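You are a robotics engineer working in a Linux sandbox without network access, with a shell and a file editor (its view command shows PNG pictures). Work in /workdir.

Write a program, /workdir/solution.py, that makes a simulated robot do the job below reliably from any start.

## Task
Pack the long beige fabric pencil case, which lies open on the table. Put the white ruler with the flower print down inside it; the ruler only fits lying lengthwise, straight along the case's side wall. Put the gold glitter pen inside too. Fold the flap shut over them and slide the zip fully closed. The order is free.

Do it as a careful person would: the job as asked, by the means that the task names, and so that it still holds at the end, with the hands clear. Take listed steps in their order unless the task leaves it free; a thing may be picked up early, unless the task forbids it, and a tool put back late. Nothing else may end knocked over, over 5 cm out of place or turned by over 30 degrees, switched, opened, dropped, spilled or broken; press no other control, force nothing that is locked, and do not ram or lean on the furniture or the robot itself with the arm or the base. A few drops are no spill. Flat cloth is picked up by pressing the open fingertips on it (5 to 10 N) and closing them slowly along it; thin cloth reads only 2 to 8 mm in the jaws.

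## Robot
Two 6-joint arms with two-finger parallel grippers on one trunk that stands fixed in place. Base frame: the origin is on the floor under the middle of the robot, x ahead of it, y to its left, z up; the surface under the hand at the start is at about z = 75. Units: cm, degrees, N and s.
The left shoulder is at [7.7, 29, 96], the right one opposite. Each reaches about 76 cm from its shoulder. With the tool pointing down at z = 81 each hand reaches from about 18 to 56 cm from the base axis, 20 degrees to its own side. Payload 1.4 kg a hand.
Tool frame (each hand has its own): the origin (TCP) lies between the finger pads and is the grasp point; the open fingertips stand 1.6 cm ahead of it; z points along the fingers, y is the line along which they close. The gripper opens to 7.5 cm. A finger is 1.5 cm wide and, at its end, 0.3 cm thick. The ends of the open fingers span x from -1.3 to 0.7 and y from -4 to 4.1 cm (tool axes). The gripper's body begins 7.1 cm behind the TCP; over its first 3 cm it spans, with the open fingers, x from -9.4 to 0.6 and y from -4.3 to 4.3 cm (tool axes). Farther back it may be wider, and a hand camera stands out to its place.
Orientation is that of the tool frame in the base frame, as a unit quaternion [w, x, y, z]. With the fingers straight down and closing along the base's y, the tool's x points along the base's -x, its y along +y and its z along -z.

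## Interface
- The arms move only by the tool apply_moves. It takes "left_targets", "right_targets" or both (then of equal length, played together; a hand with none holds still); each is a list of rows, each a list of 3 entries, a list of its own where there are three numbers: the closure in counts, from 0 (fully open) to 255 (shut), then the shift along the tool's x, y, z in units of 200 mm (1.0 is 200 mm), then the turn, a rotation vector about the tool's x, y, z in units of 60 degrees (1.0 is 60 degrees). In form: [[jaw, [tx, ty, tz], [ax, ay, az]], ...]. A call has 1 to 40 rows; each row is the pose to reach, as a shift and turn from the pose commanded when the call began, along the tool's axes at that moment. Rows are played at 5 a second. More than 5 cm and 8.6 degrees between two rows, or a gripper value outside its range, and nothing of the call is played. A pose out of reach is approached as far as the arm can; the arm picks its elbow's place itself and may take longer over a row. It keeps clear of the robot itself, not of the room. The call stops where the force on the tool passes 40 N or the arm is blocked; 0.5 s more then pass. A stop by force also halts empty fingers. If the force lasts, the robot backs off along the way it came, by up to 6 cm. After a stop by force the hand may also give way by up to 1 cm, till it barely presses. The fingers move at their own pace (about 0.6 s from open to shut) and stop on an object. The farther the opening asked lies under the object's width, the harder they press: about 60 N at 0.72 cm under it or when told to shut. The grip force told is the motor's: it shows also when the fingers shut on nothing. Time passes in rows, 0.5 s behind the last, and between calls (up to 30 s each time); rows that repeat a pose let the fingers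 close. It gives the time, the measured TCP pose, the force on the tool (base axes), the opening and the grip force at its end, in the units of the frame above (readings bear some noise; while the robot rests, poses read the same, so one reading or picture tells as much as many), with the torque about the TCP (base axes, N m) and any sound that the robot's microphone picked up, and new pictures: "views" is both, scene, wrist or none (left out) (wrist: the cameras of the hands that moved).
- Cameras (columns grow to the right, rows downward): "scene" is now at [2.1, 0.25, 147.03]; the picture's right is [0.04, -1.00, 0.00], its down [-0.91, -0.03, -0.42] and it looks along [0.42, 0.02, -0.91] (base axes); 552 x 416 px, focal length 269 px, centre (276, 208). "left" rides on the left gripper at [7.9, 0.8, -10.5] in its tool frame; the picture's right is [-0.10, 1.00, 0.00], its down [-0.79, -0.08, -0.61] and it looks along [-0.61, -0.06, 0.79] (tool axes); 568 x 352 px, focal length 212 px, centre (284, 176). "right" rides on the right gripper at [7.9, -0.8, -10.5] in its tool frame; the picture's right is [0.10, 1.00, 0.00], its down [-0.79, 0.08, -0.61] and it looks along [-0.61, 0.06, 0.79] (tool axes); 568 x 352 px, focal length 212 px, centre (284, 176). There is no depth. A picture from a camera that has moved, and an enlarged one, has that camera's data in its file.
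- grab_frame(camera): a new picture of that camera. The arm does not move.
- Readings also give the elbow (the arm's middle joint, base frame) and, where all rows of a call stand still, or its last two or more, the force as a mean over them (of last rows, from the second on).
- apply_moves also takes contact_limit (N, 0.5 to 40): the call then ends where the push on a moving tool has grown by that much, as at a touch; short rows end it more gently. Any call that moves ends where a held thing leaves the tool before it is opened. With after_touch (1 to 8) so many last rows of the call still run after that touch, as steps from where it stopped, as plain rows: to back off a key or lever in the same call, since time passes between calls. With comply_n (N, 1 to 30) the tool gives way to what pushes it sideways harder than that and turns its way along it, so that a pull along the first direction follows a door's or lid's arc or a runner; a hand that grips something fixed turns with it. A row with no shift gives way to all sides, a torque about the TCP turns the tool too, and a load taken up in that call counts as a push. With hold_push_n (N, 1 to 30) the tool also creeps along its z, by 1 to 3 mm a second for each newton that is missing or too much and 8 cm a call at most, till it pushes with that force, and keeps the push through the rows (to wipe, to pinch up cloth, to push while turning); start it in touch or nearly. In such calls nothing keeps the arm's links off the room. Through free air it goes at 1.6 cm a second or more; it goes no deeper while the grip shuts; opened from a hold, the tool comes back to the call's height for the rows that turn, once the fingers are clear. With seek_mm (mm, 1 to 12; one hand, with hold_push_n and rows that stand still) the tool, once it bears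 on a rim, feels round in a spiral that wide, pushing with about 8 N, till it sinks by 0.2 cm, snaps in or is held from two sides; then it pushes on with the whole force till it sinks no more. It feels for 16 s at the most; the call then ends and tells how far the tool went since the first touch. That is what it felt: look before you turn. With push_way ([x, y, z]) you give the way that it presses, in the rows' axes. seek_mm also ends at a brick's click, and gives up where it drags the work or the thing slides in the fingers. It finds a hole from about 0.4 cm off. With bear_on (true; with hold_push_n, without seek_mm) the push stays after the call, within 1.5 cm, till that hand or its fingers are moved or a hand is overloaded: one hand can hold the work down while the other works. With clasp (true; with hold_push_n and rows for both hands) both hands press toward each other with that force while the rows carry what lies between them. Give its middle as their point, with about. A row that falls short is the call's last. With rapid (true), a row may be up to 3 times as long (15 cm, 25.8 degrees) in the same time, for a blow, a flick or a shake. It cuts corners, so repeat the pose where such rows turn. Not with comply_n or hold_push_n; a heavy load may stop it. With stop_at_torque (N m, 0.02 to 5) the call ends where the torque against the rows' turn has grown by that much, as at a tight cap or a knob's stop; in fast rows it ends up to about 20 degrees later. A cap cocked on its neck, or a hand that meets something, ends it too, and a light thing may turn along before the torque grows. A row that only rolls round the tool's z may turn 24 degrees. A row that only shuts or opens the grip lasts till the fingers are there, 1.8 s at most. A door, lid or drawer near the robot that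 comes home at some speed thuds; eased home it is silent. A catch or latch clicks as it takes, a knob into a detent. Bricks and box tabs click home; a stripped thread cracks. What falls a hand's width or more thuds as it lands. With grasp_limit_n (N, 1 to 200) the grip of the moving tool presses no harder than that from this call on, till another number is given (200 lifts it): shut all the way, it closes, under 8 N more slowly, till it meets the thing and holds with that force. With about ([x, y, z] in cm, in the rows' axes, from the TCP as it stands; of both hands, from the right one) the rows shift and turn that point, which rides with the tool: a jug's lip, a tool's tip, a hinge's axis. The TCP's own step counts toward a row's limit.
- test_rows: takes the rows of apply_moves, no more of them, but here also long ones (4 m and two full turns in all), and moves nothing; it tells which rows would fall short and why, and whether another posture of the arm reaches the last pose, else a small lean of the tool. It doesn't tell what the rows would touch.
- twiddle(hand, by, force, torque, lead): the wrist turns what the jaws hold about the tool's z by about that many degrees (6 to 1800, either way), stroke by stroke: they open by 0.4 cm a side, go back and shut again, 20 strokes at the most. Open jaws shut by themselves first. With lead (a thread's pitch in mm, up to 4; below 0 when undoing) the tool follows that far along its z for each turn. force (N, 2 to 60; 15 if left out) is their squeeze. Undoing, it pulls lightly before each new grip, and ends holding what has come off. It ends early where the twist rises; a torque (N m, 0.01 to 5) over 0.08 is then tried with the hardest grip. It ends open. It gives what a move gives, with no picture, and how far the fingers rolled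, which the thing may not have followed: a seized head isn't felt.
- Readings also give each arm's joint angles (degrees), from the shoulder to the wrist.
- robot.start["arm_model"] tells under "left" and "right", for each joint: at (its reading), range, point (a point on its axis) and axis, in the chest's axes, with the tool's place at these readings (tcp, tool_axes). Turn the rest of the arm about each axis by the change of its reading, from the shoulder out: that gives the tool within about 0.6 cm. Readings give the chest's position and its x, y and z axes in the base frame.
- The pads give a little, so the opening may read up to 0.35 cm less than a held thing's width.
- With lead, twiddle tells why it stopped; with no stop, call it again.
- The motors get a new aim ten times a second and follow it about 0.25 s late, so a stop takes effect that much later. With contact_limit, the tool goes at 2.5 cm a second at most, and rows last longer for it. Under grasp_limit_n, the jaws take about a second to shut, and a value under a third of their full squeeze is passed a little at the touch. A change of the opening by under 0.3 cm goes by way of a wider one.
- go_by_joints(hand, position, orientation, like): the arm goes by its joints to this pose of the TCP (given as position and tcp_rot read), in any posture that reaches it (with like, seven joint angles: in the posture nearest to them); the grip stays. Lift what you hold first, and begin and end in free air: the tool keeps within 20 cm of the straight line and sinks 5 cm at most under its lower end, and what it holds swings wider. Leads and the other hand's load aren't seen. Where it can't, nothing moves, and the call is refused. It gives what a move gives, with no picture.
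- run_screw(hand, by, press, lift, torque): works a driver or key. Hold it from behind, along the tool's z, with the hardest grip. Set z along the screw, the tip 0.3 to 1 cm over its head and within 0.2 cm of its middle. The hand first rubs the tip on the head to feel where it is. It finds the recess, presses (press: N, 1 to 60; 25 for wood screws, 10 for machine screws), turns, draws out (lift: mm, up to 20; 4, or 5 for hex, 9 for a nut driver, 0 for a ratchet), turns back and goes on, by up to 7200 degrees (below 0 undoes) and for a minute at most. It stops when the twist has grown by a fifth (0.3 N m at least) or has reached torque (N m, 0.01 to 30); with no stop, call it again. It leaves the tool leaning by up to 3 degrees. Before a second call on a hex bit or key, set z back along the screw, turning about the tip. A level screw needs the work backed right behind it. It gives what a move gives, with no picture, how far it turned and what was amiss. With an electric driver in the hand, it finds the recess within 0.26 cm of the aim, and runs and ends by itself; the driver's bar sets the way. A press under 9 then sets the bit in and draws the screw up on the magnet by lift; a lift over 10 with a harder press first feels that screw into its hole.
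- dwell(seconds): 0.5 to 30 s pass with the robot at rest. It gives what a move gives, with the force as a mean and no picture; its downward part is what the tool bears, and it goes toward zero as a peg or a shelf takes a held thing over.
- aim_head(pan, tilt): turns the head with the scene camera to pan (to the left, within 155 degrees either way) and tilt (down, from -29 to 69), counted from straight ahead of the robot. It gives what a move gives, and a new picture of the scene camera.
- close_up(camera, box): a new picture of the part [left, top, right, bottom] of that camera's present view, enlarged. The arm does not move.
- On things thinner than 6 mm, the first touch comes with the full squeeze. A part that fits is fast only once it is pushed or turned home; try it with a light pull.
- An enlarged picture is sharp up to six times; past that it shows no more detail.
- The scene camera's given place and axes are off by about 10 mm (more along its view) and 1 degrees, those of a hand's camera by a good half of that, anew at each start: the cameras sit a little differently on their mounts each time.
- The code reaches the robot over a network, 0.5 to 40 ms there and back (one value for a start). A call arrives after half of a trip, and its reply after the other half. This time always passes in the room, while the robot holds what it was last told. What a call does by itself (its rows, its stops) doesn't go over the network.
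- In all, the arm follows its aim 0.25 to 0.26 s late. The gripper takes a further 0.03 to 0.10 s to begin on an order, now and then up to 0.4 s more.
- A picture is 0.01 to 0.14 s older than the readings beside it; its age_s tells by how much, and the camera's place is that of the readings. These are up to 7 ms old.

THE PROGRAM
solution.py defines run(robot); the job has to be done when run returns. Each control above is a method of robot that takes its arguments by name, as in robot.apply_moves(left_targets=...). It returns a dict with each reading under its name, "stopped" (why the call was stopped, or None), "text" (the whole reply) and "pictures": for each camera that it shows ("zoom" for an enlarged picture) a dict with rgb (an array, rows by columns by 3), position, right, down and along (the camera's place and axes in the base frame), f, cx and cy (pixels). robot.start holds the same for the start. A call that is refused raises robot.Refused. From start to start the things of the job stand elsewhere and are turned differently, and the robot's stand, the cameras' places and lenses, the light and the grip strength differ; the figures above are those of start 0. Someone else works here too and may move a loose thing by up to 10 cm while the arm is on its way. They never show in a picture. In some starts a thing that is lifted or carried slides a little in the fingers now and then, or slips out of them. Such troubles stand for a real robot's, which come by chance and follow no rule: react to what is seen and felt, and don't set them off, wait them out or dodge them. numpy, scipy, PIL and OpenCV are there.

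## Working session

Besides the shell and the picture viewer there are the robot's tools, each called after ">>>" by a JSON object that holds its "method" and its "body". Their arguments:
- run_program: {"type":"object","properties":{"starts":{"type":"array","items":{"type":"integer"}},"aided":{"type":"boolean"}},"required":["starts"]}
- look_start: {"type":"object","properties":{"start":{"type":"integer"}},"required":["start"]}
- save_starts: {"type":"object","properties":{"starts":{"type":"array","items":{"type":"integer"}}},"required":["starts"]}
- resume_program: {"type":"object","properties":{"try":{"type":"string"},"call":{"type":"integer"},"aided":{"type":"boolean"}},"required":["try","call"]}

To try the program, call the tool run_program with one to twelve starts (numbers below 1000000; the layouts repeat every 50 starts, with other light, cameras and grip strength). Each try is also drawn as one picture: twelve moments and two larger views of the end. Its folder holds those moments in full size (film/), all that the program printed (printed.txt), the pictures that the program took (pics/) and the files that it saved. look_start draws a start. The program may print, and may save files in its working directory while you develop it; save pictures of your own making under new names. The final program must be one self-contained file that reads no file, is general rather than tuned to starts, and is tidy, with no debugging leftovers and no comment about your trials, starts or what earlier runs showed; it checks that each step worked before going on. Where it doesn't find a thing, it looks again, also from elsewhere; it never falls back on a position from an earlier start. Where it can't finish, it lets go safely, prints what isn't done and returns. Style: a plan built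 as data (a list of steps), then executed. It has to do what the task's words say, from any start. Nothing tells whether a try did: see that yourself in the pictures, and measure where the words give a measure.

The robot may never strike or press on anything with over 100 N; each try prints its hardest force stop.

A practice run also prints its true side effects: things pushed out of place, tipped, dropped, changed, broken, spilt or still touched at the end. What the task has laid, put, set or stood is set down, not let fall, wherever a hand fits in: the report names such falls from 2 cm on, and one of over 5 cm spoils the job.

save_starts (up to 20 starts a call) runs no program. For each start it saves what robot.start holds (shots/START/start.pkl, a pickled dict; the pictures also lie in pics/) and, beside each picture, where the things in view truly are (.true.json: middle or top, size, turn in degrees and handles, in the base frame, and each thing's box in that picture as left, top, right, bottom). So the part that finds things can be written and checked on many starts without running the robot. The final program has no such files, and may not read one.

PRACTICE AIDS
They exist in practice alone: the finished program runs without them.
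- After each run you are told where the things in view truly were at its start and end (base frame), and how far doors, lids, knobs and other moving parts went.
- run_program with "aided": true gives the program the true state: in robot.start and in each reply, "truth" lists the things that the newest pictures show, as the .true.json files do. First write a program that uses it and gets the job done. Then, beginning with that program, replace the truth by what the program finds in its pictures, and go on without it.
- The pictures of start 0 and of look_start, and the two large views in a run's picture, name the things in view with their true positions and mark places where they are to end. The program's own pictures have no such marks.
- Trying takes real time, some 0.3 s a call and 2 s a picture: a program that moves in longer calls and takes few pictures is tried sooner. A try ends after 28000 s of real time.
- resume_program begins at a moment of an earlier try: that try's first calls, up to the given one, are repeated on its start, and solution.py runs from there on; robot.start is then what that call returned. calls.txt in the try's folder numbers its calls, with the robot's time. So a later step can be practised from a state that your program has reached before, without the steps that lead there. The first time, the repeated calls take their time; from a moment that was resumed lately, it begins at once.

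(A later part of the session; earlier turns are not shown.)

```bash
cd /workdir && cat src/a_base.py src/b_vision.py
```

```text
"""Packs the ruler and the pen into the pencil case, folds its flap shut and closes its zip.

Poses are 4 x 4 matrices in the base frame; units are cm, degrees and N. A thing's frame has its origin on the desk
under its middle, and its x along its length. The zip closes toward the case's +x, and the flap is on its -y side.
"""
import collections
import contextlib
import itertools

import cv2
import numpy as np
from scipy.ndimage import gaussian_filter
from scipy.optimize import least_squares
from scipy.spatial.distance import cdist
from scipy.spatial.transform import Rotation

DESK = 75.0
TIP = 1.6  # from the TCP to the fingertips
inv, norm = np.linalg.inv, np.linalg.norm


# ---------------------------------------- poses and the arms' geometry

def shift(x=0.0, y=0.0, z=0.0):
    pose = np.eye(4)
    pose[:3, 3] = x, y, z
    return pose


def turn(x=0.0, y=0.0, z=0.0):
    """The pose turned by this rotation vector, in degrees."""
    pose = np.eye(4)
    pose[:3, :3] = cv2.Rodrigues(np.radians([float(x), float(y), float(z)]))[0]
    return pose


def frame(position, axes):
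    pose = shift(*position)
    pose[:3, :3] = axes
    return pose


def carry(pose, points):
    """The points, given in the pose's frame, in the frame that the pose is given in."""
    return np.asarray(points, float) @ pose[:3, :3].T + pose[:3, 3]


def unit(vectors):
    return vectors / np.maximum(norm(vectors, axis=-1, keepdims=True), 1e-9)


def rotation_vector(pose):
    return Rotation.from_matrix(pose[:3, :3]).as_rotvec(degrees=True)


def apart(a, b):
    """Distance and angle between two poses."""
    return norm(a[:3, 3] - b[:3, 3]), norm(rotation_vector(inv(a) @ b))


SIDES = {'left': 1, 'right': -1}
UPPER_ARM, FOREARM, ELBOW_BEND, WRIST_LINK = 26.4, 25.22, 13.76, 7.4
WRIST = np.array([-4.4, 0.0, -16.63])  # where the last two joints' axes meet, in the tool's frame
UP = np.array([0.0, 0.0, 1.0])


def arm_root(side):
    return np.array([6.0, 30.0 * SIDES[side], 96.0])


def solve(side, pose):
    """The joint angles (swing, shoulder, elbow, pitch, yaw, roll) that bring the tool to this pose."""
    wrist = carry(pose, WRIST) - arm_root(side)
    swing = np.arctan2(wrist[1], wrist[0])
    out = np.array([np.cos(swing), np.sin(swing), 0.0])
    x, y, z = pose[:3, :3].T
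    yaw = np.arcsin(np.clip(z[1] * out[0] - z[0] * out[1], -1, 1))
    dip = np.arctan2(z @ out, z[2]) % (2 * np.pi)
    far, high = wrist @ out - 2 - WRIST_LINK * np.sin(dip), wrist[2] - WRIST_LINK * np.cos(dip)
    span = np.hypot(far, high)
    bend = np.arccos(np.clip((span ** 2 - UPPER_ARM ** 2 - FOREARM ** 2) / (2 * UPPER_ARM * FOREARM), -1, 1))
    shoulder = np.arctan2(far, high) - np.arctan2(FOREARM * np.sin(bend), UPPER_ARM + FOREARM * np.cos(bend))
    elbow = bend + np.radians(ELBOW_BEND)
    across = out * np.cos(dip) - UP * np.sin(dip)
    return np.degrees([swing, shoulder, elbow, dip - shoulder - elbow, yaw, np.arctan2(y @ across, x @ across)])


def forearm(side, q):
    """The pose of the forearm's far end at these joint angles."""
    swing, shoulder, elbow = q[:3]
    pose = shift(*arm_root(side)) @ turn(z=swing) @ shift(x=2) @ turn(y=shoulder) @ shift(z=UPPER_ARM)
    return pose @ turn(y=elbow - ELBOW_BEND) @ shift(z=FOREARM)


def place(side, q):
    """The tool's pose at these joint angles."""
    pitch, yaw, roll = q[3:]
    wrist = forearm(side, q) @ turn(y=pitch + ELBOW_BEND) @ shift(z=WRIST_LINK)
    return wrist @ turn(x=-yaw) @ turn(z=-roll) @ shift(*-WRIST)


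def between(a, b, step, angle):
    """Evenly spaced poses from a (left out) to b."""
    distance, twist = apart(a, b)
    count = int(max(distance / step, twist / angle)) + 1
    vector = rotation_vector(inv(a) @ b)
    return [frame(a[:3, 3] + t * (b[:3, 3] - a[:3, 3]), (a @ turn(*(t * vector)))[:3, :3])
            for t in np.arange(1, count + 1) / count]


def hand(x, y, z, pitch=0):
    """The tool pointing down with its fingertips here and its camera toward -x; pitch lowers the camera."""
    return shift(x, y, z) @ turn(y=180 - pitch) @ shift(z=-TIP)
from a_base import *
from scipy.ndimage import gaussian_filter


# ---------------------------------------- fitting shapes to pictures

class View:
    """A picture, with the pose of its camera."""

    def __init__(self, picture, pose=None):
        self.rgb = picture['rgb'].astype(np.float32)
        self.f, self.centre = picture['f'], np.array([picture['cx'], picture['cy']]) - 0.5
        axes = np.array([picture['right'], picture['down'], picture['along']]).T
        self.pose = frame(picture['position'], Rotation.from_matrix(axes).as_matrix()) if pose is None else pose
        self.soft = cv2.GaussianBlur(self.rgb, (0, 0), 0.7)
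        self.clear = np.ones(self.rgb.shape[:2], np.uint8)

    def pixels(self, points):
        """Where points given in the camera's frame show."""
        return points[..., :2] / np.maximum(points[..., 2:], 0.5) * self.f + self.centre

    def project(self, points):
        return self.pixels(carry(inv(self.pose), points))

    def hide(self, points, margin=4):
        """Marks what this convex body covers as not to be used."""
        hull = cv2.convexHull(self.project(points).round().astype(np.int32))
        cv2.fillConvexPoly(self.clear, hull, 0)
        cv2.polylines(self.clear, [hull], True, 0, 2 * margin)

    def hide_balls(self, balls):
        for middle, radius in zip(carry(inv(self.pose), balls[:, :3]), balls[:, 3]):
            if middle[2] > radius:
                size = int(self.f * radius / middle[2])
                cv2.circle(self.clear, self.pixels(middle).astype(int).tolist(), size, 0, -1)

    def sees(self, pixels):
        return sample(self.clear, pixels, cv2.INTER_NEAREST, cv2.BORDER_CONSTANT) > 0

    def likeness(self, shape, pose):
        """How much more each pixel's colour belongs inside the shape's silhouette than around it, from 0 to 1."""
        inside = np.zeros_like(self.clear)
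        for body in shape:
            cv2.fillConvexPoly(inside, cv2.convexHull(self.pixels(carry(pose, body)).round().astype(np.int32)), 1)
        depth = cv2.distanceTransform(inside, cv2.DIST_L2, 3) - cv2.distanceTransform(1 - inside, cv2.DIST_L2, 3)
        red, green, blue = np.log(self.soft + 12).transpose(2, 0, 1)
        colour = np.ravel_multi_index(np.int32([(red + green + blue) * 8 / 3 - 20, (red - blue) * 25 + 14,
                                                (red + blue - 2 * green) * 12 + 6]), (25, 40, 12), mode='clip')
        shares = []
        for zone in (depth > min(2, depth.max() / 3), (depth < -4) & (depth > -28)):
            counts = np.bincount(colour[zone & (self.clear > 0)], minlength=12000).reshape(25, 40, 12)
            shares.append(gaussian_filter(counts / max(counts.sum(), 1), 1.0).ravel() + 2e-5)
        return cv2.GaussianBlur(np.float32(shares[0] / sum(shares))[colour], (0, 0), 0.8)


def slope(image, pixels, normals, width=1.0):
    """How much the image rises over the width against the normals."""
    along, half = normals[..., ::-1] * [1.5, -1.5], width / 2 * normals
    spots = (pixels - along, pixels, pixels + along)
    return sum(sample(image, spot - half) - sample(image, spot + half) for spot in spots) / 3


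def sample(image, pixels, how=cv2.INTER_LINEAR, border=cv2.BORDER_REPLICATE):
    grid = np.float32(pixels).reshape(len(pixels), -1, 2)
    return cv2.remap(image, grid, None, how, borderMode=border).reshape(np.shape(pixels)[:-1] + image.shape[2:])


def along_chain(view, pose, chain, spacing):
    """Points on a chain of corners, and the normals to its right in the picture."""
    chain = np.asarray(chain, float)
    lengths = np.r_[0, np.cumsum(norm(np.diff(chain, axis=0), axis=1))]
    marks = np.arange(spacing / 2, lengths[-1], spacing)
    points, ahead = (np.stack([np.interp(marks + d, lengths, c) for c in chain.T], 1) for d in (0, 0.01))
    way = view.pixels(carry(pose, ahead)) - view.pixels(carry(pose, points))
    return points, unit(way)[:, ::-1] * [1, -1]


def outline(view, pose, bodies, spacing=0.3):
    """Points on the silhouette of convex bodies, with the outward normals in the picture."""
    corners = [np.float32(view.pixels(carry(pose, body))) for body in bodies]
    orders = [cv2.convexHull(c, returnPoints=False).ravel() for c in corners]
    points, normals = [], []
    for k, (body, order) in enumerate(zip(bodies, orders)):
        p, n = along_chain(view, pose, body[np.r_[order, order[0]]], spacing)
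        keep = np.ones(len(p), bool)
        for j in set(range(len(bodies))) - {k}:
            hull = corners[j][orders[j]]
            keep &= [cv2.pointPolygonTest(hull, tuple(u), True) < -1 for u in view.pixels(carry(pose, p)) + 3 * n]
        points.append(p[keep])
        normals.append(n[keep])
    return np.vstack(points), np.vstack(normals)


def fit(view, edges, strength, pose_of, spread, reaches, x=None):
    """Moves a model onto the picture's edges, searching as far as the reaches (pixels), one after the other.

    pose_of(x) is the model's pose in the camera's frame, with x about zero within spread. edges(pose) gives
    points on its edges with their normals, and strength(pixels, normals) rates an edge there from 0 to 1.
    Returns x, whose last entry is how far the edges bleed outward, and the share of the points that lie on one.
    """
    spread = np.r_[spread, 0.6]
    x = np.zeros(len(spread)) if x is None else x
    for reach in reaches:
        pose, steps = pose_of(x[:-1]), np.arange(-reach - 0.5, reach + 0.6, 0.5)
        points, normals = edges(pose)
        base = view.pixels(carry(pose, points)) + x[-1] * normals
        seen = view.sees(base)
        if seen.sum() < 12:
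            return x, 0.0
        points, normals = points[seen], normals[seen]
        profile = strength(base[seen, None] + steps[:, None] * normals[:, None], normals[:, None])

        def across(x):
            return (view.pixels(carry(pose_of(x[:-1]), points)) * normals).sum(1) + x[-1]

        middle = profile[:, 1:-1]
        peaks = np.where((middle >= profile[:, :-2]) & (middle > profile[:, 2:]), middle, 0)
        rows, peak = np.arange(len(points)), (peaks * np.exp(-(steps[1:-1] / reach) ** 2)).argmax(1)
        a, b, c = (profile[rows, peak + k] for k in range(3))
        found = across(x) + steps[peak + 1] + np.clip(0.25 * (a - c) / np.minimum(a - 2 * b + c, -1e-6), -0.25, 0.25)
        trust = np.clip(3 * peaks[rows, peak] - 0.3, 0, 1)
        jacobian = np.stack([(across(x + 1e-3 * d) - across(x)) / 1e-3 for d in np.eye(len(x))], 1)
        for _ in range(3):
            miss = found - across(x)
            weight = trust / (1 + (miss / (0.3 + 0.3 * reach)) ** 2) / (2 + 0.1 * reach ** 2)
            x = x + np.linalg.solve(jacobian.T * weight @ jacobian + np.diag(spread ** -2.0),
                                    jacobian.T @ (weight * miss) - x / spread ** 2)
    return x, float(np.mean(trust * (abs(found - across(x)) < 1.0 + view.f / 500)))


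MOUNTS = {'left': shift(7.925, 0.756, -10.435) @ turn(-28.44, -31.38, 91.77),
          'right': shift(7.906, -0.772, -10.452) @ turn(-30.58, -27.73, 81.12)}
FINGER = np.array([[-4.47, 0, -4.2], [-0.84, 0, 1.21], [-0.05, 0, 1.5], [0.5, 0.15, 1.72], [0.5, 0.32, 1.55],
                   [0.5, 0.81, -1.1], [0.5, 2.2, -4.45]])


def finger(sign, gap):
    """The outline of a finger as its hand's camera sees it, in the tool's frame."""
    return (FINGER + [0, gap / 2, 0]) * [1, sign, 1]


def find_mount(side, pictures):
    """The camera's place on the hand, from the edges of the open fingers that all these pictures share."""
    views = [View(picture) for picture in pictures]
    logs = [np.log(cv2.GaussianBlur(v.rgb, (0, 0), 0.8) + 15) for v in views]

    def strength(pixels, normals):
        slopes = [norm(sample(log, pixels + normals / 2) - sample(log, pixels - normals / 2), axis=-1) for log in logs]
        return np.mean([s / (s + 0.1) for s in slopes], axis=0)

    def edges(pose):
        chains = [along_chain(views[0], pose, finger(sign, 7.5)[::sign], 0.2) for sign in (1, -1)]
        return [np.vstack(part) for part in zip(*chains)]

    points, normals = edges(inv(MOUNTS[side]))
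    shifts = np.mgrid[-12:13, -12:13, -16:17:4].reshape(3, -1).T / 10
    scores = strength(views[0].pixels(carry(inv(MOUNTS[side]), points[::2]) - shifts[:, None]), normals[::2]).mean(1)
    rough = MOUNTS[side] @ shift(*shifts[scores.argmax()])

    def mount(x):
        return rough @ shift(*x[:3]) @ turn(*x[3:6])

    x, quality = fit(views[0], edges, strength, lambda x: inv(mount(x)), [0.5] * 3 + [0.4] * 3, (4, 3, 2, 2, 1.5))
    return mount(x), quality


def fingers(gap):
    return np.vstack([finger(sign, gap) for sign in (1, -1)])


def hand_view(picture, tool, mount, gap):
    """A hand camera's picture, with the gripper masked."""
    view = View(picture, tool @ mount)
    for sign in (1, -1):
        root = [[0.5, sign * (gap / 2 + 3.0), -6.0], [-4.5, sign * gap / 2, -6.0]]
        view.hide(carry(tool, np.vstack([finger(sign, gap), root])))
    view.clear[max(int(view.project(carry(tool, [0.6, 0, -5.0]))[1]), 0):] = 0
    return view


def prism(xs, section):
    """The points of a cross-section (y, z) at each of the xs."""
    return np.array([[x, y, z] for x in xs for y, z in section])


def rounded(half_width, half_height, middle, power=2.0, count=20):
    """An oval cross-section about this height; a higher power makes it more square."""
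    angles = np.linspace(0, 2 * np.pi, count, endpoint=False)
    ring = np.stack([np.cos(angles), np.sin(angles)], 1)
    return ring / (abs(ring) ** power).sum(1, keepdims=True) ** (1 / power) * [half_width, half_height] + [0, middle]


# A shape is a list of convex bodies, each given by its corners.
BODY = np.vstack([prism((-9.2, 9.2), rounded(2.39, 2.05, 2.02, 3.6)),
                  prism((-7.7, 7.7), rounded(2.44, 2.09, 2.02, 3.6))])
FLAP = prism((-7.92, 7.92), [(-2.62, 2.67), (-3.32, 3.33), (-3.97, 4.76)])
SKIN = np.vstack([prism(np.linspace(-9.2, 9.2, 47), rounded(2.39, 2.05, 2.02, 3.6, 40)),
                  prism(np.linspace(-7.9, 7.9, 40), FLAP[:3, 1:])])  # points all over the open case
RULER = prism((-8.2, 8.2), [(-1.55, 0), (1.55, 0), (1.55, 0.2), (-1.55, 0.2)])
CASE_TOP, PEN_RADIUS = 4.05, 0.55
BARREL = prism((-6.1, 6.1), rounded(PEN_RADIUS, PEN_RADIUS, PEN_RADIUS, count=12))
PEN_ENDS = prism((-7.45, 7.45), rounded(0.24, 0.24, PEN_RADIUS, count=8))
OPEN_CASE, SHUT_CASE = [BODY, FLAP], [BODY]
SHAPES = {'case': [OPEN_CASE, SHUT_CASE], 'ruler': [[RULER]], 'pen': [[BARREL, PEN_ENDS]]}
CORNERS = {name: np.vstack(shapes[0]) for name, shapes in SHAPES.items()}
# Tones that tell things from dark ground, from white ground and from the case's fabric.
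BRIGHT, WARM, BLUE = np.float32([(1.5, 0, -0.5), (2.8, 0, -2.7), (-0.5, 0, 1.5)])


def rough_places(view, tone, shape, guess, span, yaws, count, cell=0.2):
    """The best matches (score, place) of the shape, on the desk within span (x, y) of the guess and turned by a yaw.

    A match has more of the tone (weights for red, green and blue) inside its outline than outside.
    """
    height = DESK + np.vstack(shape)[:, 2].mean()
    rim = int(15 / cell)
    nx, ny = (int(s / cell) + rim for s in span)
    grid = np.mgrid[-nx:nx + 1, -ny:ny + 1].transpose(1, 2, 0) * cell + guess[:2, 3]
    pixels = view.project(np.dstack([grid, np.full(grid.shape[:2], height)]))
    from_above = cv2.GaussianBlur(sample(view.soft, pixels) @ tone, (0, 0), 1.0)
    slopes = np.stack(np.gradient(from_above), -1) * view.sees(pixels)[..., None]
    slopes = cv2.GaussianBlur(np.float32(slopes / (norm(slopes, axis=-1, keepdims=True) + 6)), (0, 0), 0.2 / cell)
    eye, maps = view.pose[:3, 3], []

    def on_level(pixels):
        rays = np.c_[(pixels - view.centre) / view.f, np.ones(len(pixels))] @ view.pose[:3, :3].T
        return (eye + rays * (height - eye[2]) / np.minimum(rays[:, 2:], -1e-3))[:, :2]

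    for yaw in yaws:
        pose = inv(view.pose) @ guess @ turn(z=yaw)
        points, normals = outline(view, pose, shape, 0.7)
        pixels = view.pixels(carry(pose, points))
        spots = on_level(pixels)
        tangents = on_level(pixels + 0.1 * normals[:, ::-1] * [1, -1]) - spots
        inward = unit(tangents)[:, ::-1] * [1, -1]
        inward *= -np.sign((inward * (on_level(pixels + 0.1 * normals) - spots)).sum(1, keepdims=True))
        cells = np.clip(np.round((spots - guess[:2, 3]) / cell).astype(int) + rim, 0, 2 * rim)
        maps.append(sum(slopes[i:i + 2 * (nx - rim) + 1, j:j + 2 * (ny - rim) + 1] @ np.float32(n)
                        for (i, j), n in zip(cells, inward)) / len(cells))
    maps, places, near = np.array(maps), [], int(1.5 / cell)
    for _ in range(count):
        k, i, j = np.unravel_index(maps.argmax(), maps.shape)
        pose = shift((i - nx + rim) * cell, (j - ny + rim) * cell) @ guess @ turn(z=yaws[k])
        places.append((float(maps[k, i, j]), pose))
        alike = np.cos(np.radians(np.subtract(yaws, yaws[k]))) > 0.9
        maps[alike, max(i - near, 0):i + near, max(j - near, 0):j + near] = -1
    return places


def match(view, shape, pose_of, spread, reach=16):
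    """Fits the shape first to where its colours end, then to the sharp edges. Returns x and the quality."""
    def by_colour(pixels, normals):
        return slope(likeness, pixels, normals, 3.0)

    def by_step(pixels, normals):
        middle = pixels[:, [pixels.shape[1] // 2]]
        step = slope(view.soft, middle, normals, 5.0)
        rise = (slope(view.soft, pixels, normals) * step).sum(-1) / (norm(step, axis=-1) + 1e-3)
        return rise / (abs(rise) + 6) * np.clip(2 * slope(likeness, middle, normals, 6.0) + 0.2, 0, 1)

    def edges(pose):
        return outline(view, pose, shape)

    x = np.zeros(len(spread) + 1)
    for reaches in ((reach, reach, 0.7 * reach), (0.7 * reach, reach / 2, 6, 4, 3, 3)):
        likeness = view.likeness(shape, pose_of(x[:-1]))
        x, _ = fit(view, edges, by_colour, pose_of, spread, reaches, x)
    return fit(view, edges, by_step, pose_of, spread, (2.5, 2, 2), x)


def refine(view, shape, guess, spread, reach=12):
    """Fits the shape's pose, which may shift and turn from the guess by the spread. Returns quality and pose."""
    def moved(x):
        return guess @ shift(*x[:3]) @ turn(*x[3:6])

    x, quality = match(view, shape, lambda x: inv(view.pose) @ moved(x), spread, reach)
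    return quality, moved(x)


def search(view, shape, guess, spread, span=3.0, yaws=range(-9, 10, 3)):
    """The best fit of a shape that lies on the desk near the guess."""
    starts = [guess] + [start for tone, count in ((BRIGHT, 2), (WARM, 1))
                        for _, start in rough_places(view, tone, shape, guess, (span, span), yaws, count)]
    return max((refine(view, shape, start, spread) for start in starts), key=lambda found: found[0])
```

```bash
cd /workdir && cat src/c_arm.py src/h_run.py src/z_dev.py exp_path.py
```

```text
from b_vision import *


# ---------------------------------------- moving an arm

class Trouble(Exception):
    """A step went wrong in a way that a new try may mend."""


def require(condition, trouble):
    if not condition:
        raise Trouble(trouble)


class Arm:
    """One arm. Its poses are true ones: those of the joint readings plus their measured offsets."""

    PLAY = np.array([0.22, 0.56, 0.40, 0.22, 0.27, 0.26])  # how far friction makes each joint trail its command
    STIFFNESS = np.array([70, 70, 70, 11.5, 10.5, 10])  # N m a radian
    MOST_GIVE, MOST_TILT = 8.8, 15.0  # a joint, or the tool, that is farther from its command may count as blocked
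    HOUSING = np.array([[x, y, z] for x, z in ((-9.4, -7.1), (0.6, -7.1), (7, -8), (10.5, -10))
                        for y in (-4.3, 0, 4.3)])  # the underside of the gripper's body and its camera
    BALLS = np.array([[0, 0, 0.6, 1.0], [-1.2, 0, -2, 2.0], [-2, 0, -4.5, 3.0], [-4.4, 0, -13, 4.0],
                      [-4.4, 0, -18, 5.0], [3, 0, -12, 2.5], [8.5, 0, -10.5, 3.0]]
                     + [[x, y, -8.6, 2.8] for x in (-7, -2) for y in (-2, 2)])

    def __init__(self, job, side):
        self.job, self.robot, self.side = job, job.robot, side
        self.offsets, self.mount = np.zeros(6), MOUNTS[side]
        self.jaw = 0
        self.balked = []  # poses that the arm has failed to reach
        self.load, self.held, self.width = None, None, None  # what it holds, its pose in the hand, and the jaws' gap
        self.forget_command()
        self.goal = self.pose

    def forget_command(self):
        self.command, self.slack, self.drift = self.read, np.zeros(6), np.zeros(6)

    def reading(self, name):
        return self.job.reply[f'{self.side}_{name}']

    @property
    def read(self):
        w, x, y, z = self.reading('tcp_rot')
        return frame(self.reading('position'), Rotation.from_quat([x, y, z, w]).as_matrix())

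    @property
    def angles(self):
        return solve(self.side, self.read)

    @property
    def pose(self):
        return place(self.side, self.angles + self.offsets)

    @property
    def gap(self):
        return self.reading('finger_gap')

    @property
    def holds(self):
        return self.load is not None and abs(self.gap - self.width) < min(0.4, 0.6 * self.width)

    def joints(self, pose):
        return solve(self.side, pose) - self.offsets

    def give(self, pose, force):
        """How far each soft joint gives way when the fingertips push so, and how many times the limit that is."""
        q = solve(self.side, pose)
        tips = np.array([carry(place(self.side, q + step), [0, 0, TIP]) for step in np.eye(7, 6)])
        torques = np.degrees((tips[:6] - tips[6]) / 100) @ force
        give = np.degrees(torques / self.STIFFNESS)
        return give, max(abs(give).max() / self.MOST_GIVE, abs(give[1:4].sum()) / self.MOST_TILT, 1)

    def strained(self, pose, force):
        """The pose to aim for, so that the fingertips push with this force where they are."""
        give, excess = self.give(pose, force)
        return place(self.side, solve(self.side, pose) + give / excess)

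    def ease(self, poses):
        """The room (up to 20) that these poses leave to the joints' limits and the trunk; -inf if it is too little.

        Poses like those that the arm has failed to reach rate lower.
        """
        q = np.array([self.joints(pose) for pose in poses])
        trunk = min((carry(pose, [WRIST, self.mount[:3, 3]])[:, 0] - [21, 19]).min() for pose in poses)
        room = min(q[:, 2].min() - 31, 165 - q[:, 2].max(), ([88, 88, 118] - abs(q[:, 3:])).min(), 4 * trunk)
        unlike = [min(norm((pose - bad) * [1, 1, 1, 0.05]) for pose in poses) for bad in self.balked]
        return min(room, 20) - 25 * np.exp(-2 * np.square(unlike)).sum() if room >= 4 else -np.inf

    def height(self, pose):
        """How high over the desk the lowest part of the hand and its load is in this pose."""
        parts = [self.HOUSING, fingers(self.gap)] + ([carry(self.held, CORNERS[self.load])] if self.load else [])
        return carry(pose, np.vstack(parts))[:, 2].min() - DESK

    def balls(self, pose):
        """Balls (x, y, z, radius) that enclose the hand and the forearm in this pose."""
        lower = carry(forearm(self.side, self.joints(pose)), np.outer([0, -6, -12, -18], UP))
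        return np.r_[np.c_[carry(pose, self.BALLS[:, :3]), self.BALLS[:, 3]], np.c_[lower, np.full(4, 4.5)]]

    def send(self, commands, **options):
        """Plays the commanded poses as rows."""
        for first in range(0, len(commands), 40):
            part = commands[first:first + 40]
            steps = [inv(self.command) @ pose for pose in part]
            rows = [[self.jaw, (step[:3, 3] / 20).tolist(), (rotation_vector(step) / 60).tolist()] for step in steps]
            reply = self.job.reply = self.robot.apply_moves(**{self.side + '_targets': rows}, **options)
            self.command = part[-1]
            dev_send(self, reply, len(part))  # DEV
            if reply['stopped'] or 'out of reach' in reply['text']:
                print('   >>', reply['stopped'], [l[:230] for l in reply['text'].split('\n') if 'reach' in l])  # DEV
                for arm in self.job.arms if reply['stopped'] else [self]:
                    arm.forget_command()
                distance, angle = apart(self.read, commands[-1])
                if reply['stopped'] or distance > 2 or angle > 5:
                    self.goal, why = self.pose, reply['stopped'] or 'out of reach'
                    if 'left the tool' not in why:
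                        self.balked.append(commands[-1])
                    raise Trouble(f'the {self.side} arm stopped short: {why}')

    def follow(self, path, free=True):
        """Follows the poses, leading each joint by its friction. In free air it learns what lag is left."""
        q, commands, last = self.angles, [], self.command
        for pose in path:
            before, q = q, self.joints(pose)
            self.slack = np.clip(self.slack + np.sign(q - before) * np.maximum(abs(q - before) - 0.06, 0) / 0.08, -1, 1)
            command = place(self.side, q + self.PLAY * self.slack + self.drift)
            commands += between(last, command, 4.8, 8.4)
            last = command
        self.goal = path[-1]
        self.send(commands)
        if free:
            self.drift += np.clip(np.where(abs(self.slack) > 0.9, 0.6, 0.3) * (q - self.angles), -0.5, 0.5)

    def line(self, *poses, step=2.0, free=True):
        """Goes straight from pose to pose."""
        self.follow([p for a, b in zip((self.goal,) + poses, poses) for p in between(a, b, step, 3 * step)], free)

    def miss(self):
        """Where the fingertips are, from where they should be."""
        return carry(self.pose, [0, 0, TIP]) - carry(self.goal, [0, 0, TIP])

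    def correct(self, within=0.12):
        """Corrects until the fingertips are this near to where they should be."""
        for _ in range(3):
            if norm(self.miss()) > within or apart(self.pose, self.goal)[1] > 4 * within:
                self.follow([self.goal])

    def settle(self, pose, within=0.12, step=2.0):
        self.line(pose, step=step)
        self.correct(within)

    def press(self, depth, limit):
        """Goes down, by the limit at most, until the command lies this deep under what the fingertips meet."""
        while self.miss()[2] < depth - 0.1 and limit > 0:
            step = min(depth - self.miss()[2], limit)
            self.line(shift(z=-step) @ self.goal, step=0.5, free=False)
            limit -= step

    def push(self, force, move=(0, 0, 0)):
        """Pushes with this force on what the fingertips touch, while they move by so much and until the next move."""
        here = self.pose
        way = [self.strained(pose, force) for pose in between(here, shift(*move) @ here, 0.5, 1)]
        self.follow(between(here, self.strained(here, force), 1.5, 4) + way, free=False)
        self.goal = self.pose

    def travel(self, pose):
        """A long move: the joints turn evenly, the TCP keeps as straight as the reach allows, nothing swings low."""
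        here, q0, q1 = self.pose, solve(self.side, self.pose), solve(self.side, pose)
        count = int(max(apart(here, pose)[0] / 3.5, abs(q1 - q0).max() / 6)) + 1

        def on_way(t, straightness):
            swung = place(self.side, q0 + t * (q1 - q0))
            bent = shift(*straightness * ((1 - t) * here + t * pose - swung)[:3, 3]) @ swung
            return shift(z=max((1 - t) * self.height(here) + t * self.height(pose) - self.height(bent), 0)) @ bent

        paths = [[on_way(t, straightness) for t in np.arange(1, count + 1) / count] for straightness in (1, 0.5, 0)]
        self.follow(max(paths, key=lambda path: min(40, *(solve(self.side, pose)[2] for pose in path))))

    def park(self):
        """Goes out to its own side, clear of the desk, the other arm and the scene camera's view."""
        sign = SIDES[self.side]
        pose = shift(20, 50 * sign, 94) @ turn(z=45 * sign) @ hand(0, 0, 0)
        if apart(self.pose, pose)[0] > 5:
            self.aim_jaws(7.5)
            self.travel(pose)

    def aim_jaws(self, gap):
        """Sets the opening that the next move will ask for."""
        self.jaw = int(round(255 * (1 - min(gap, 7.5) / 7.5)))

    def grip(self, gap, force=None):
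        """Sets the jaws to this opening; a force limits how hard they then press."""
        self.aim_jaws(gap)
        self.send([self.command] * 3, **({'grasp_limit_n': force} if force else {}))

    def picture(self):
        return self.robot.grab_frame(camera=self.side)['pictures'][self.side]

    def look(self, box=None):
        """The hand camera's view, or a close-up of it, with the gripper masked."""
        picture = self.robot.close_up(camera=self.side, box=box)['pictures']['zoom'] if box else self.picture()
        return hand_view(picture, self.pose, self.mount, self.gap)
from g_close import *


# ---------------------------------------- the plan

def clear_hands(job):
    """Lays down what the hands still hold, and takes them away from the things."""
    job.reply = job.robot.dwell(seconds=0.5)
    for arm in job.arms:
        if arm.load and not arm.holds:
            job.places[arm.load], arm.load = arm.pose @ arm.held, None
    for arm in sorted(job.arms, key=lambda arm: arm.load is not None):
        with contextlib.suppress(Trouble):
            if arm.height(arm.pose) < 13:
                if not arm.load:
                    arm.grip(arm.gap + 0.7)
                arm.goal = arm.pose
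                arm.line(arm.goal @ shift(z=-5), step=1.0, free=False)
        with contextlib.suppress(Trouble):
            arm.line(shift(z=max(CARRY_HEIGHT - arm.height(arm.goal), 0)) @ arm.goal)
        if arm.load:
            set_down(job, arm)
        arm.park()


# What each step is for, the step, and how many tries it gets.
PLAN = [('find the case, the ruler and the pen', survey, 3),
        ('measure the arms against the case', calibrate, 4),
        ('put the ruler into the case', pack_ruler, 25),
        ('put the pen into the case', pack_pen, 15),
        ('fold the flap shut', fold_flap, 4),
        ('close the zip', close_zip, 16),
        ('leave the case in its place', put_back, 3),
        ('take the hands away', clear_hands, 3)]


def attempt(job, task, step, tries):
    """Does a step; after a trouble it clears the hands, looks at the desk anew and tries again."""
    for count in range(tries):
        try:
            if count:
                clear_hands(job)
                survey(job)
            step(job)
            return True
        except (Trouble, job.robot.Refused) as trouble:
            print(f'Trying to {task}: {trouble}')
            say(f'[{job.reply["t"]:.0f}] {step.__name__}: {str(trouble)[:100]}'); dev_trouble(job)  # DEV
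    return False


def run(robot):
    job = Job(robot)
    dev_start(job)  # DEV
    for index, (task, step, tries) in enumerate(PLAN):
        if not attempt(job, task, step, tries):
            attempt(job, *PLAN[-1])
            print('Not done:', '; '.join(task for task, _, _ in PLAN[index:-1]))
            dev_end(job)  # DEV
            return
    print('The ruler and the pen are in the case, and its zip is closed.')
    dev_end(job)  # DEV
import pickle
np.set_printoptions(precision=2,suppress=True,linewidth=170)
NAMES={'ruler':'floral ruler','pen':'glitter pen','case':'pencil case'}
KNOWN={}; LOG=[]
say=print
def print(*a):
    with open('log.txt','a') as f: say(*a,file=f)
def truth(job):
    r=job.robot.test_rows(left_targets=[[0,[0,0,0],[0,0,0]]]); now={}
    for t in r.get('truth') or []:
        if 'top' not in t: now[t['name']]=t
    KNOWN.update(now); return now
def true_case():
    c=KNOWN['pencil case']; return shift(*c['centre'])@turn(z=c['yaw'])@shift(z=-2)
def centre(job,name): return np.array([0,0,{'ruler':.1,'pen':.55,'case':2}[name]])
def note(job,tag,arm,name=None):
    T=truth(job); name=name or arm.load; s=f"  [{job.reply['t']:.0f}s] {tag} {arm.side[0]} gap {arm.gap:.2f} miss {arm.miss()}"
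    if 'pencil case' in KNOWN:
        C=true_case()
        if name and NAMES[name] in T:
            t=T[NAMES[name]]; s+=f" | {name} in case {carry(inv(C),t['centre'])} z{np.array(t['foot_top_z'])-75} yaw {(t['yaw']-KNOWN['pencil case']['yaw']+90*(name=='ruler')+90)%180-90:.0f} tilt {t['tilt']}"
            if tag=='let go' and name=='pen' and NAMES['ruler'] in T: s+=f" RULER tilt {T[NAMES['ruler']]['tilt']}"
            if arm.load: s+=f" err(tool) {carry(inv(arm.pose),t['centre'])-carry(arm.held,centre(job,name))}"
        if 'pencil case' in T:
            c=T['pencil case']; d=inv(job.places['case'])@C; s+=f" | case {d[:3,3]} {rotation_vector(d)[2]:.0f} t{c['tilt']}"
        s+=''.join(f" {n[12:]} {T[n]['now']}" for n in ('pencil case flap','pencil case zip') if n in T)
    print(s)
def dev_draw(view,shape,pose,tag):
    rel=inv(view.pose)@pose; P,n=outline(view,rel,shape,.4); u=view.pixels(carry(rel,P)); im=view.rgb.astype(np.uint8)[:,:,::-1].copy()
    for p,k,o in zip(u,n,view.sees(u)):
        if o: cv2.line(im,tuple((p*16).astype(int)),tuple(((p+k*2.5)*16).astype(int)),(0,255,0),1,cv2.LINE_AA,4)
    cv2.imwrite(f'v{len(LOG):02d}_{tag}.jpg',im)
def dev_sight(job,arm,name,view,quality,pose,shape):
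    T=truth(job); t=T.get(NAMES[name]); d=inv(job.places[name])@pose
    print(f"  sight {name} {arm.side[0]} q {quality:.2f} change {d[:3,3]} {rotation_vector(d)}",'err '+str(carry(inv(pose),t['centre'])-centre(job,name)) if t else '')
    dev_draw(view,shape,pose,name)
    LOG.append(dict(kind='sight',name=name,side=arm.side,rgb=view.rgb.astype(np.uint8),cam=view.pose,f=view.f,tool=arm.pose,gap=arm.gap,load=arm.load,held=arm.held,guess=job.places[name],pose=pose,truth=T))
def dev_load(arm,view,quality,pose):
    job=JOB[0]
    T=truth(job); t=T.get(NAMES[arm.load]); d=inv(arm.pose@arm.held)@pose
    print(f"  load {arm.side[0]} q {quality:.2f} change {d[:3,3]} {rotation_vector(d)}",'err '+str(carry(inv(pose),t['centre'])-centre(job,arm.load)) if t else '')
    dev_draw(view,SHAPES[arm.load][0],pose,'load')
    LOG.append(dict(kind='load',name=arm.load,side=arm.side,rgb=view.rgb.astype(np.uint8),cam=view.pose,f=view.f,tool=arm.pose,gap=arm.gap,held=arm.held,pose=pose,truth=T))
def dev_end(job):
    pickle.dump(LOG,open('log.pkl','wb'))
    job.robot.aim_head(pan=150,tilt=-20)

JOB=[]
def dev_start(job): JOB.append(job)
def dev_trouble(job):
    T=truth(job)
    if 'pencil case' in KNOWN:
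        for n in ('ruler','pen'):
            if NAMES[n] in T and n in job.loose:
                t=T[NAMES[n]]; print(f"    {n} at {np.array(t['centre'])} in case {carry(inv(true_case()),t['centre'])} z{np.array(t['foot_top_z'])-75} yaw {(t['yaw']-KNOWN['pencil case']['yaw']+90*(n=='ruler')+90)%180-90:.0f} tilt {t['tilt']}")
def dev_slider(job,view,x,a,b):
    truth(job); z=KNOWN.get('pencil case zip',{}).get('now',np.nan)
    print(f'  slider {x:.2f} true {8.55-z:.2f} sign {a:.3f} {b:.3f}')
    LOG.append(dict(kind='slider',rgb=view.rgb.astype(np.uint8),cam=view.pose,f=view.f,centre=view.centre,pose=job.places['case'],zip=z,x=x))
def dev_stance(s):
    z=-s.stance[:3,2]; return f"[lean {np.degrees(np.arctan2(z[0],z[2])):.0f} {np.degrees(np.arctan2(z[1],z[2])):.0f} cam {np.degrees(np.arctan2(s.stance[1,0],s.stance[0,0])):.0f}]"
def dev_holder(holder,arm):
    print(f"      holder {holder.spot()} F {np.array(holder.arm.reading('ft_force'))} drawer F {np.array(arm.reading('ft_force'))}")
ROOM={}

def dev_send(arm,reply,n):
    with open('sends.txt','a') as f:
        q=solve(arm.side,arm.command)
        say(f"{reply['t']:.1f} {arm.side[0]} n{n} cmd {q.round(1)} lag {(q-arm.angles).round(1)} off {np.round(apart(arm.command,arm.read),1)} z {arm.read[2,3]:.2f} F {arm.reading('ft_force')} J {arm.reading('joint angles')}",file=f)
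        if reply['stopped'] and 'left the tool' not in reply['stopped']: say(reply['text'],file=f)

def dev_prop(job,arm,name,view,rating,pose,near):
    T=truth(job); t=T.get(NAMES[name])
    print(f"  prop {name} {arm.side[0]} rating {rating:.2f} z {pose[2,3]-75:.1f} tilt {np.degrees(np.arccos(pose[2,2])):.0f}",('err '+str(carry(inv(pose),t['centre'])-centre(job,name))+f" true tilt {t['tilt']}") if t else '')
    dev_draw(view,SHAPES[name][0],pose,'prop')
    LOG.append(dict(kind='prop',name=name,side=arm.side,rgb=view.rgb.astype(np.uint8),clear=view.clear,cam=view.pose,f=view.f,near=near,pose=pose,truth=T,case=job.places['case']))

def dev_pen(job,looks,rating,pose):
    T=truth(job); t=KNOWN.get('glitter pen')
    if pose is not None:
        print(f"  penfit n {len(looks)} rating {rating:.2f} at {carry(pose,[0,0,.55])} yaw {(heading(pose)+90)%180-90:.0f} tilt {np.degrees(np.arcsin(pose[2,0])):.0f}",'TRUE',carry(inv(true_case()),t['centre']),f"z{np.array(t['foot_top_z'])-75} yaw {(t['yaw']-KNOWN['pencil case']['yaw']+90)%180-90:.0f}",'' if 'glitter pen' in T else 'stale')
        a=[];b=[]
        for v,c,m in looks:
            im=v.rgb.astype(np.uint8)[:,:,::-1].copy(); m=cv2.cvtColor(np.uint8(m*255),cv2.COLOR_GRAY2BGR)
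            for I in (im,m):
                for p in v.project(carry(c@pose,[[-7,0,.55],[7,0,.55]])): cv2.circle(I,tuple(p.astype(int)),3,(0,255,0),1)
            a.append(im[:230,90:480]); b.append(m[:230,90:480])
        cv2.imwrite(f'v{len(LOG):02d}_penfit.jpg',np.vstack([np.hstack(a),np.hstack(b)]))
    else: print('  penfit none',len(looks))
    LOG.append(dict(kind='penfit',looks=[(v.rgb.astype(np.uint8),v.clear,v.pose,v.f,v.centre,c,np.uint8(m*255)) for v,c,m in looks],rating=rating,pose=pose,truth=dict(KNOWN)))


real_put_in = put_in
STATE = {'left': DROPS, 'rng': None}


def put_in(job, arm, path, gaps, lean):
    if arm.load != WHAT or not STATE['left']:
        return real_put_in(job, arm, path, gaps, lean)
    rng = STATE['rng'] = STATE['rng'] or np.random.default_rng(int(abs(job.places['case'][1, 3]) * 1000))
    STATE['left'] -= 1
    way = []
    arm.follow = lambda p, free=True: way.extend(p)
    arm.travel(path()[0]); del arm.follow
    way = [p for a, b in zip(way, way[1:] + [path()[1]]) for p in between(a, b, 1.0, 2)]
    def off(p): return abs(carry(inv(job.places['case']) @ p @ arm.held, [[-6, 0, 0], [0, 0, 0], [6, 0, 0]])[:, :2])
    near = [k for k, p in enumerate(way) if (off(p) < [10, 5]).all(1).any()]
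    k = near[int(len(near) * rng.uniform(0, 0.5 if STATE['left'] else 1))]
    arm.follow(way[k % 3:k + 1:3])
    print('DROP', k, 'of', len(way), 'near from', near[0]); name = arm.load
    with contextlib.suppress(Trouble): arm.grip(arm.gap + 2)
    job.reply = job.robot.dwell(seconds=1.5)
    raise Trouble('dropped on purpose')


real_survey = survey
def survey(job):
    try: real_survey(job)
    finally:
        loose = job.loose; job.loose = [WHAT]; dev_trouble(job); job.loose = loose


def peek(job):
    found = stations(job, job.arms, UPRIGHT, [(0, -1, 1.2), (0, -1, 8.5), (0, -1, 4)], PRESS)
    max(found, key=lambda station: station.rating).go_over(0, -0.9)
    print('DROP end'); job.loose = [WHAT]; dev_trouble(job)


PLAN = PLAN[:2] + [(t, s, 7) for t, s, _ in PLAN[2:3 + (WHAT == 'pen')]] + [('peek', peek, 1), PLAN[-1]]
```

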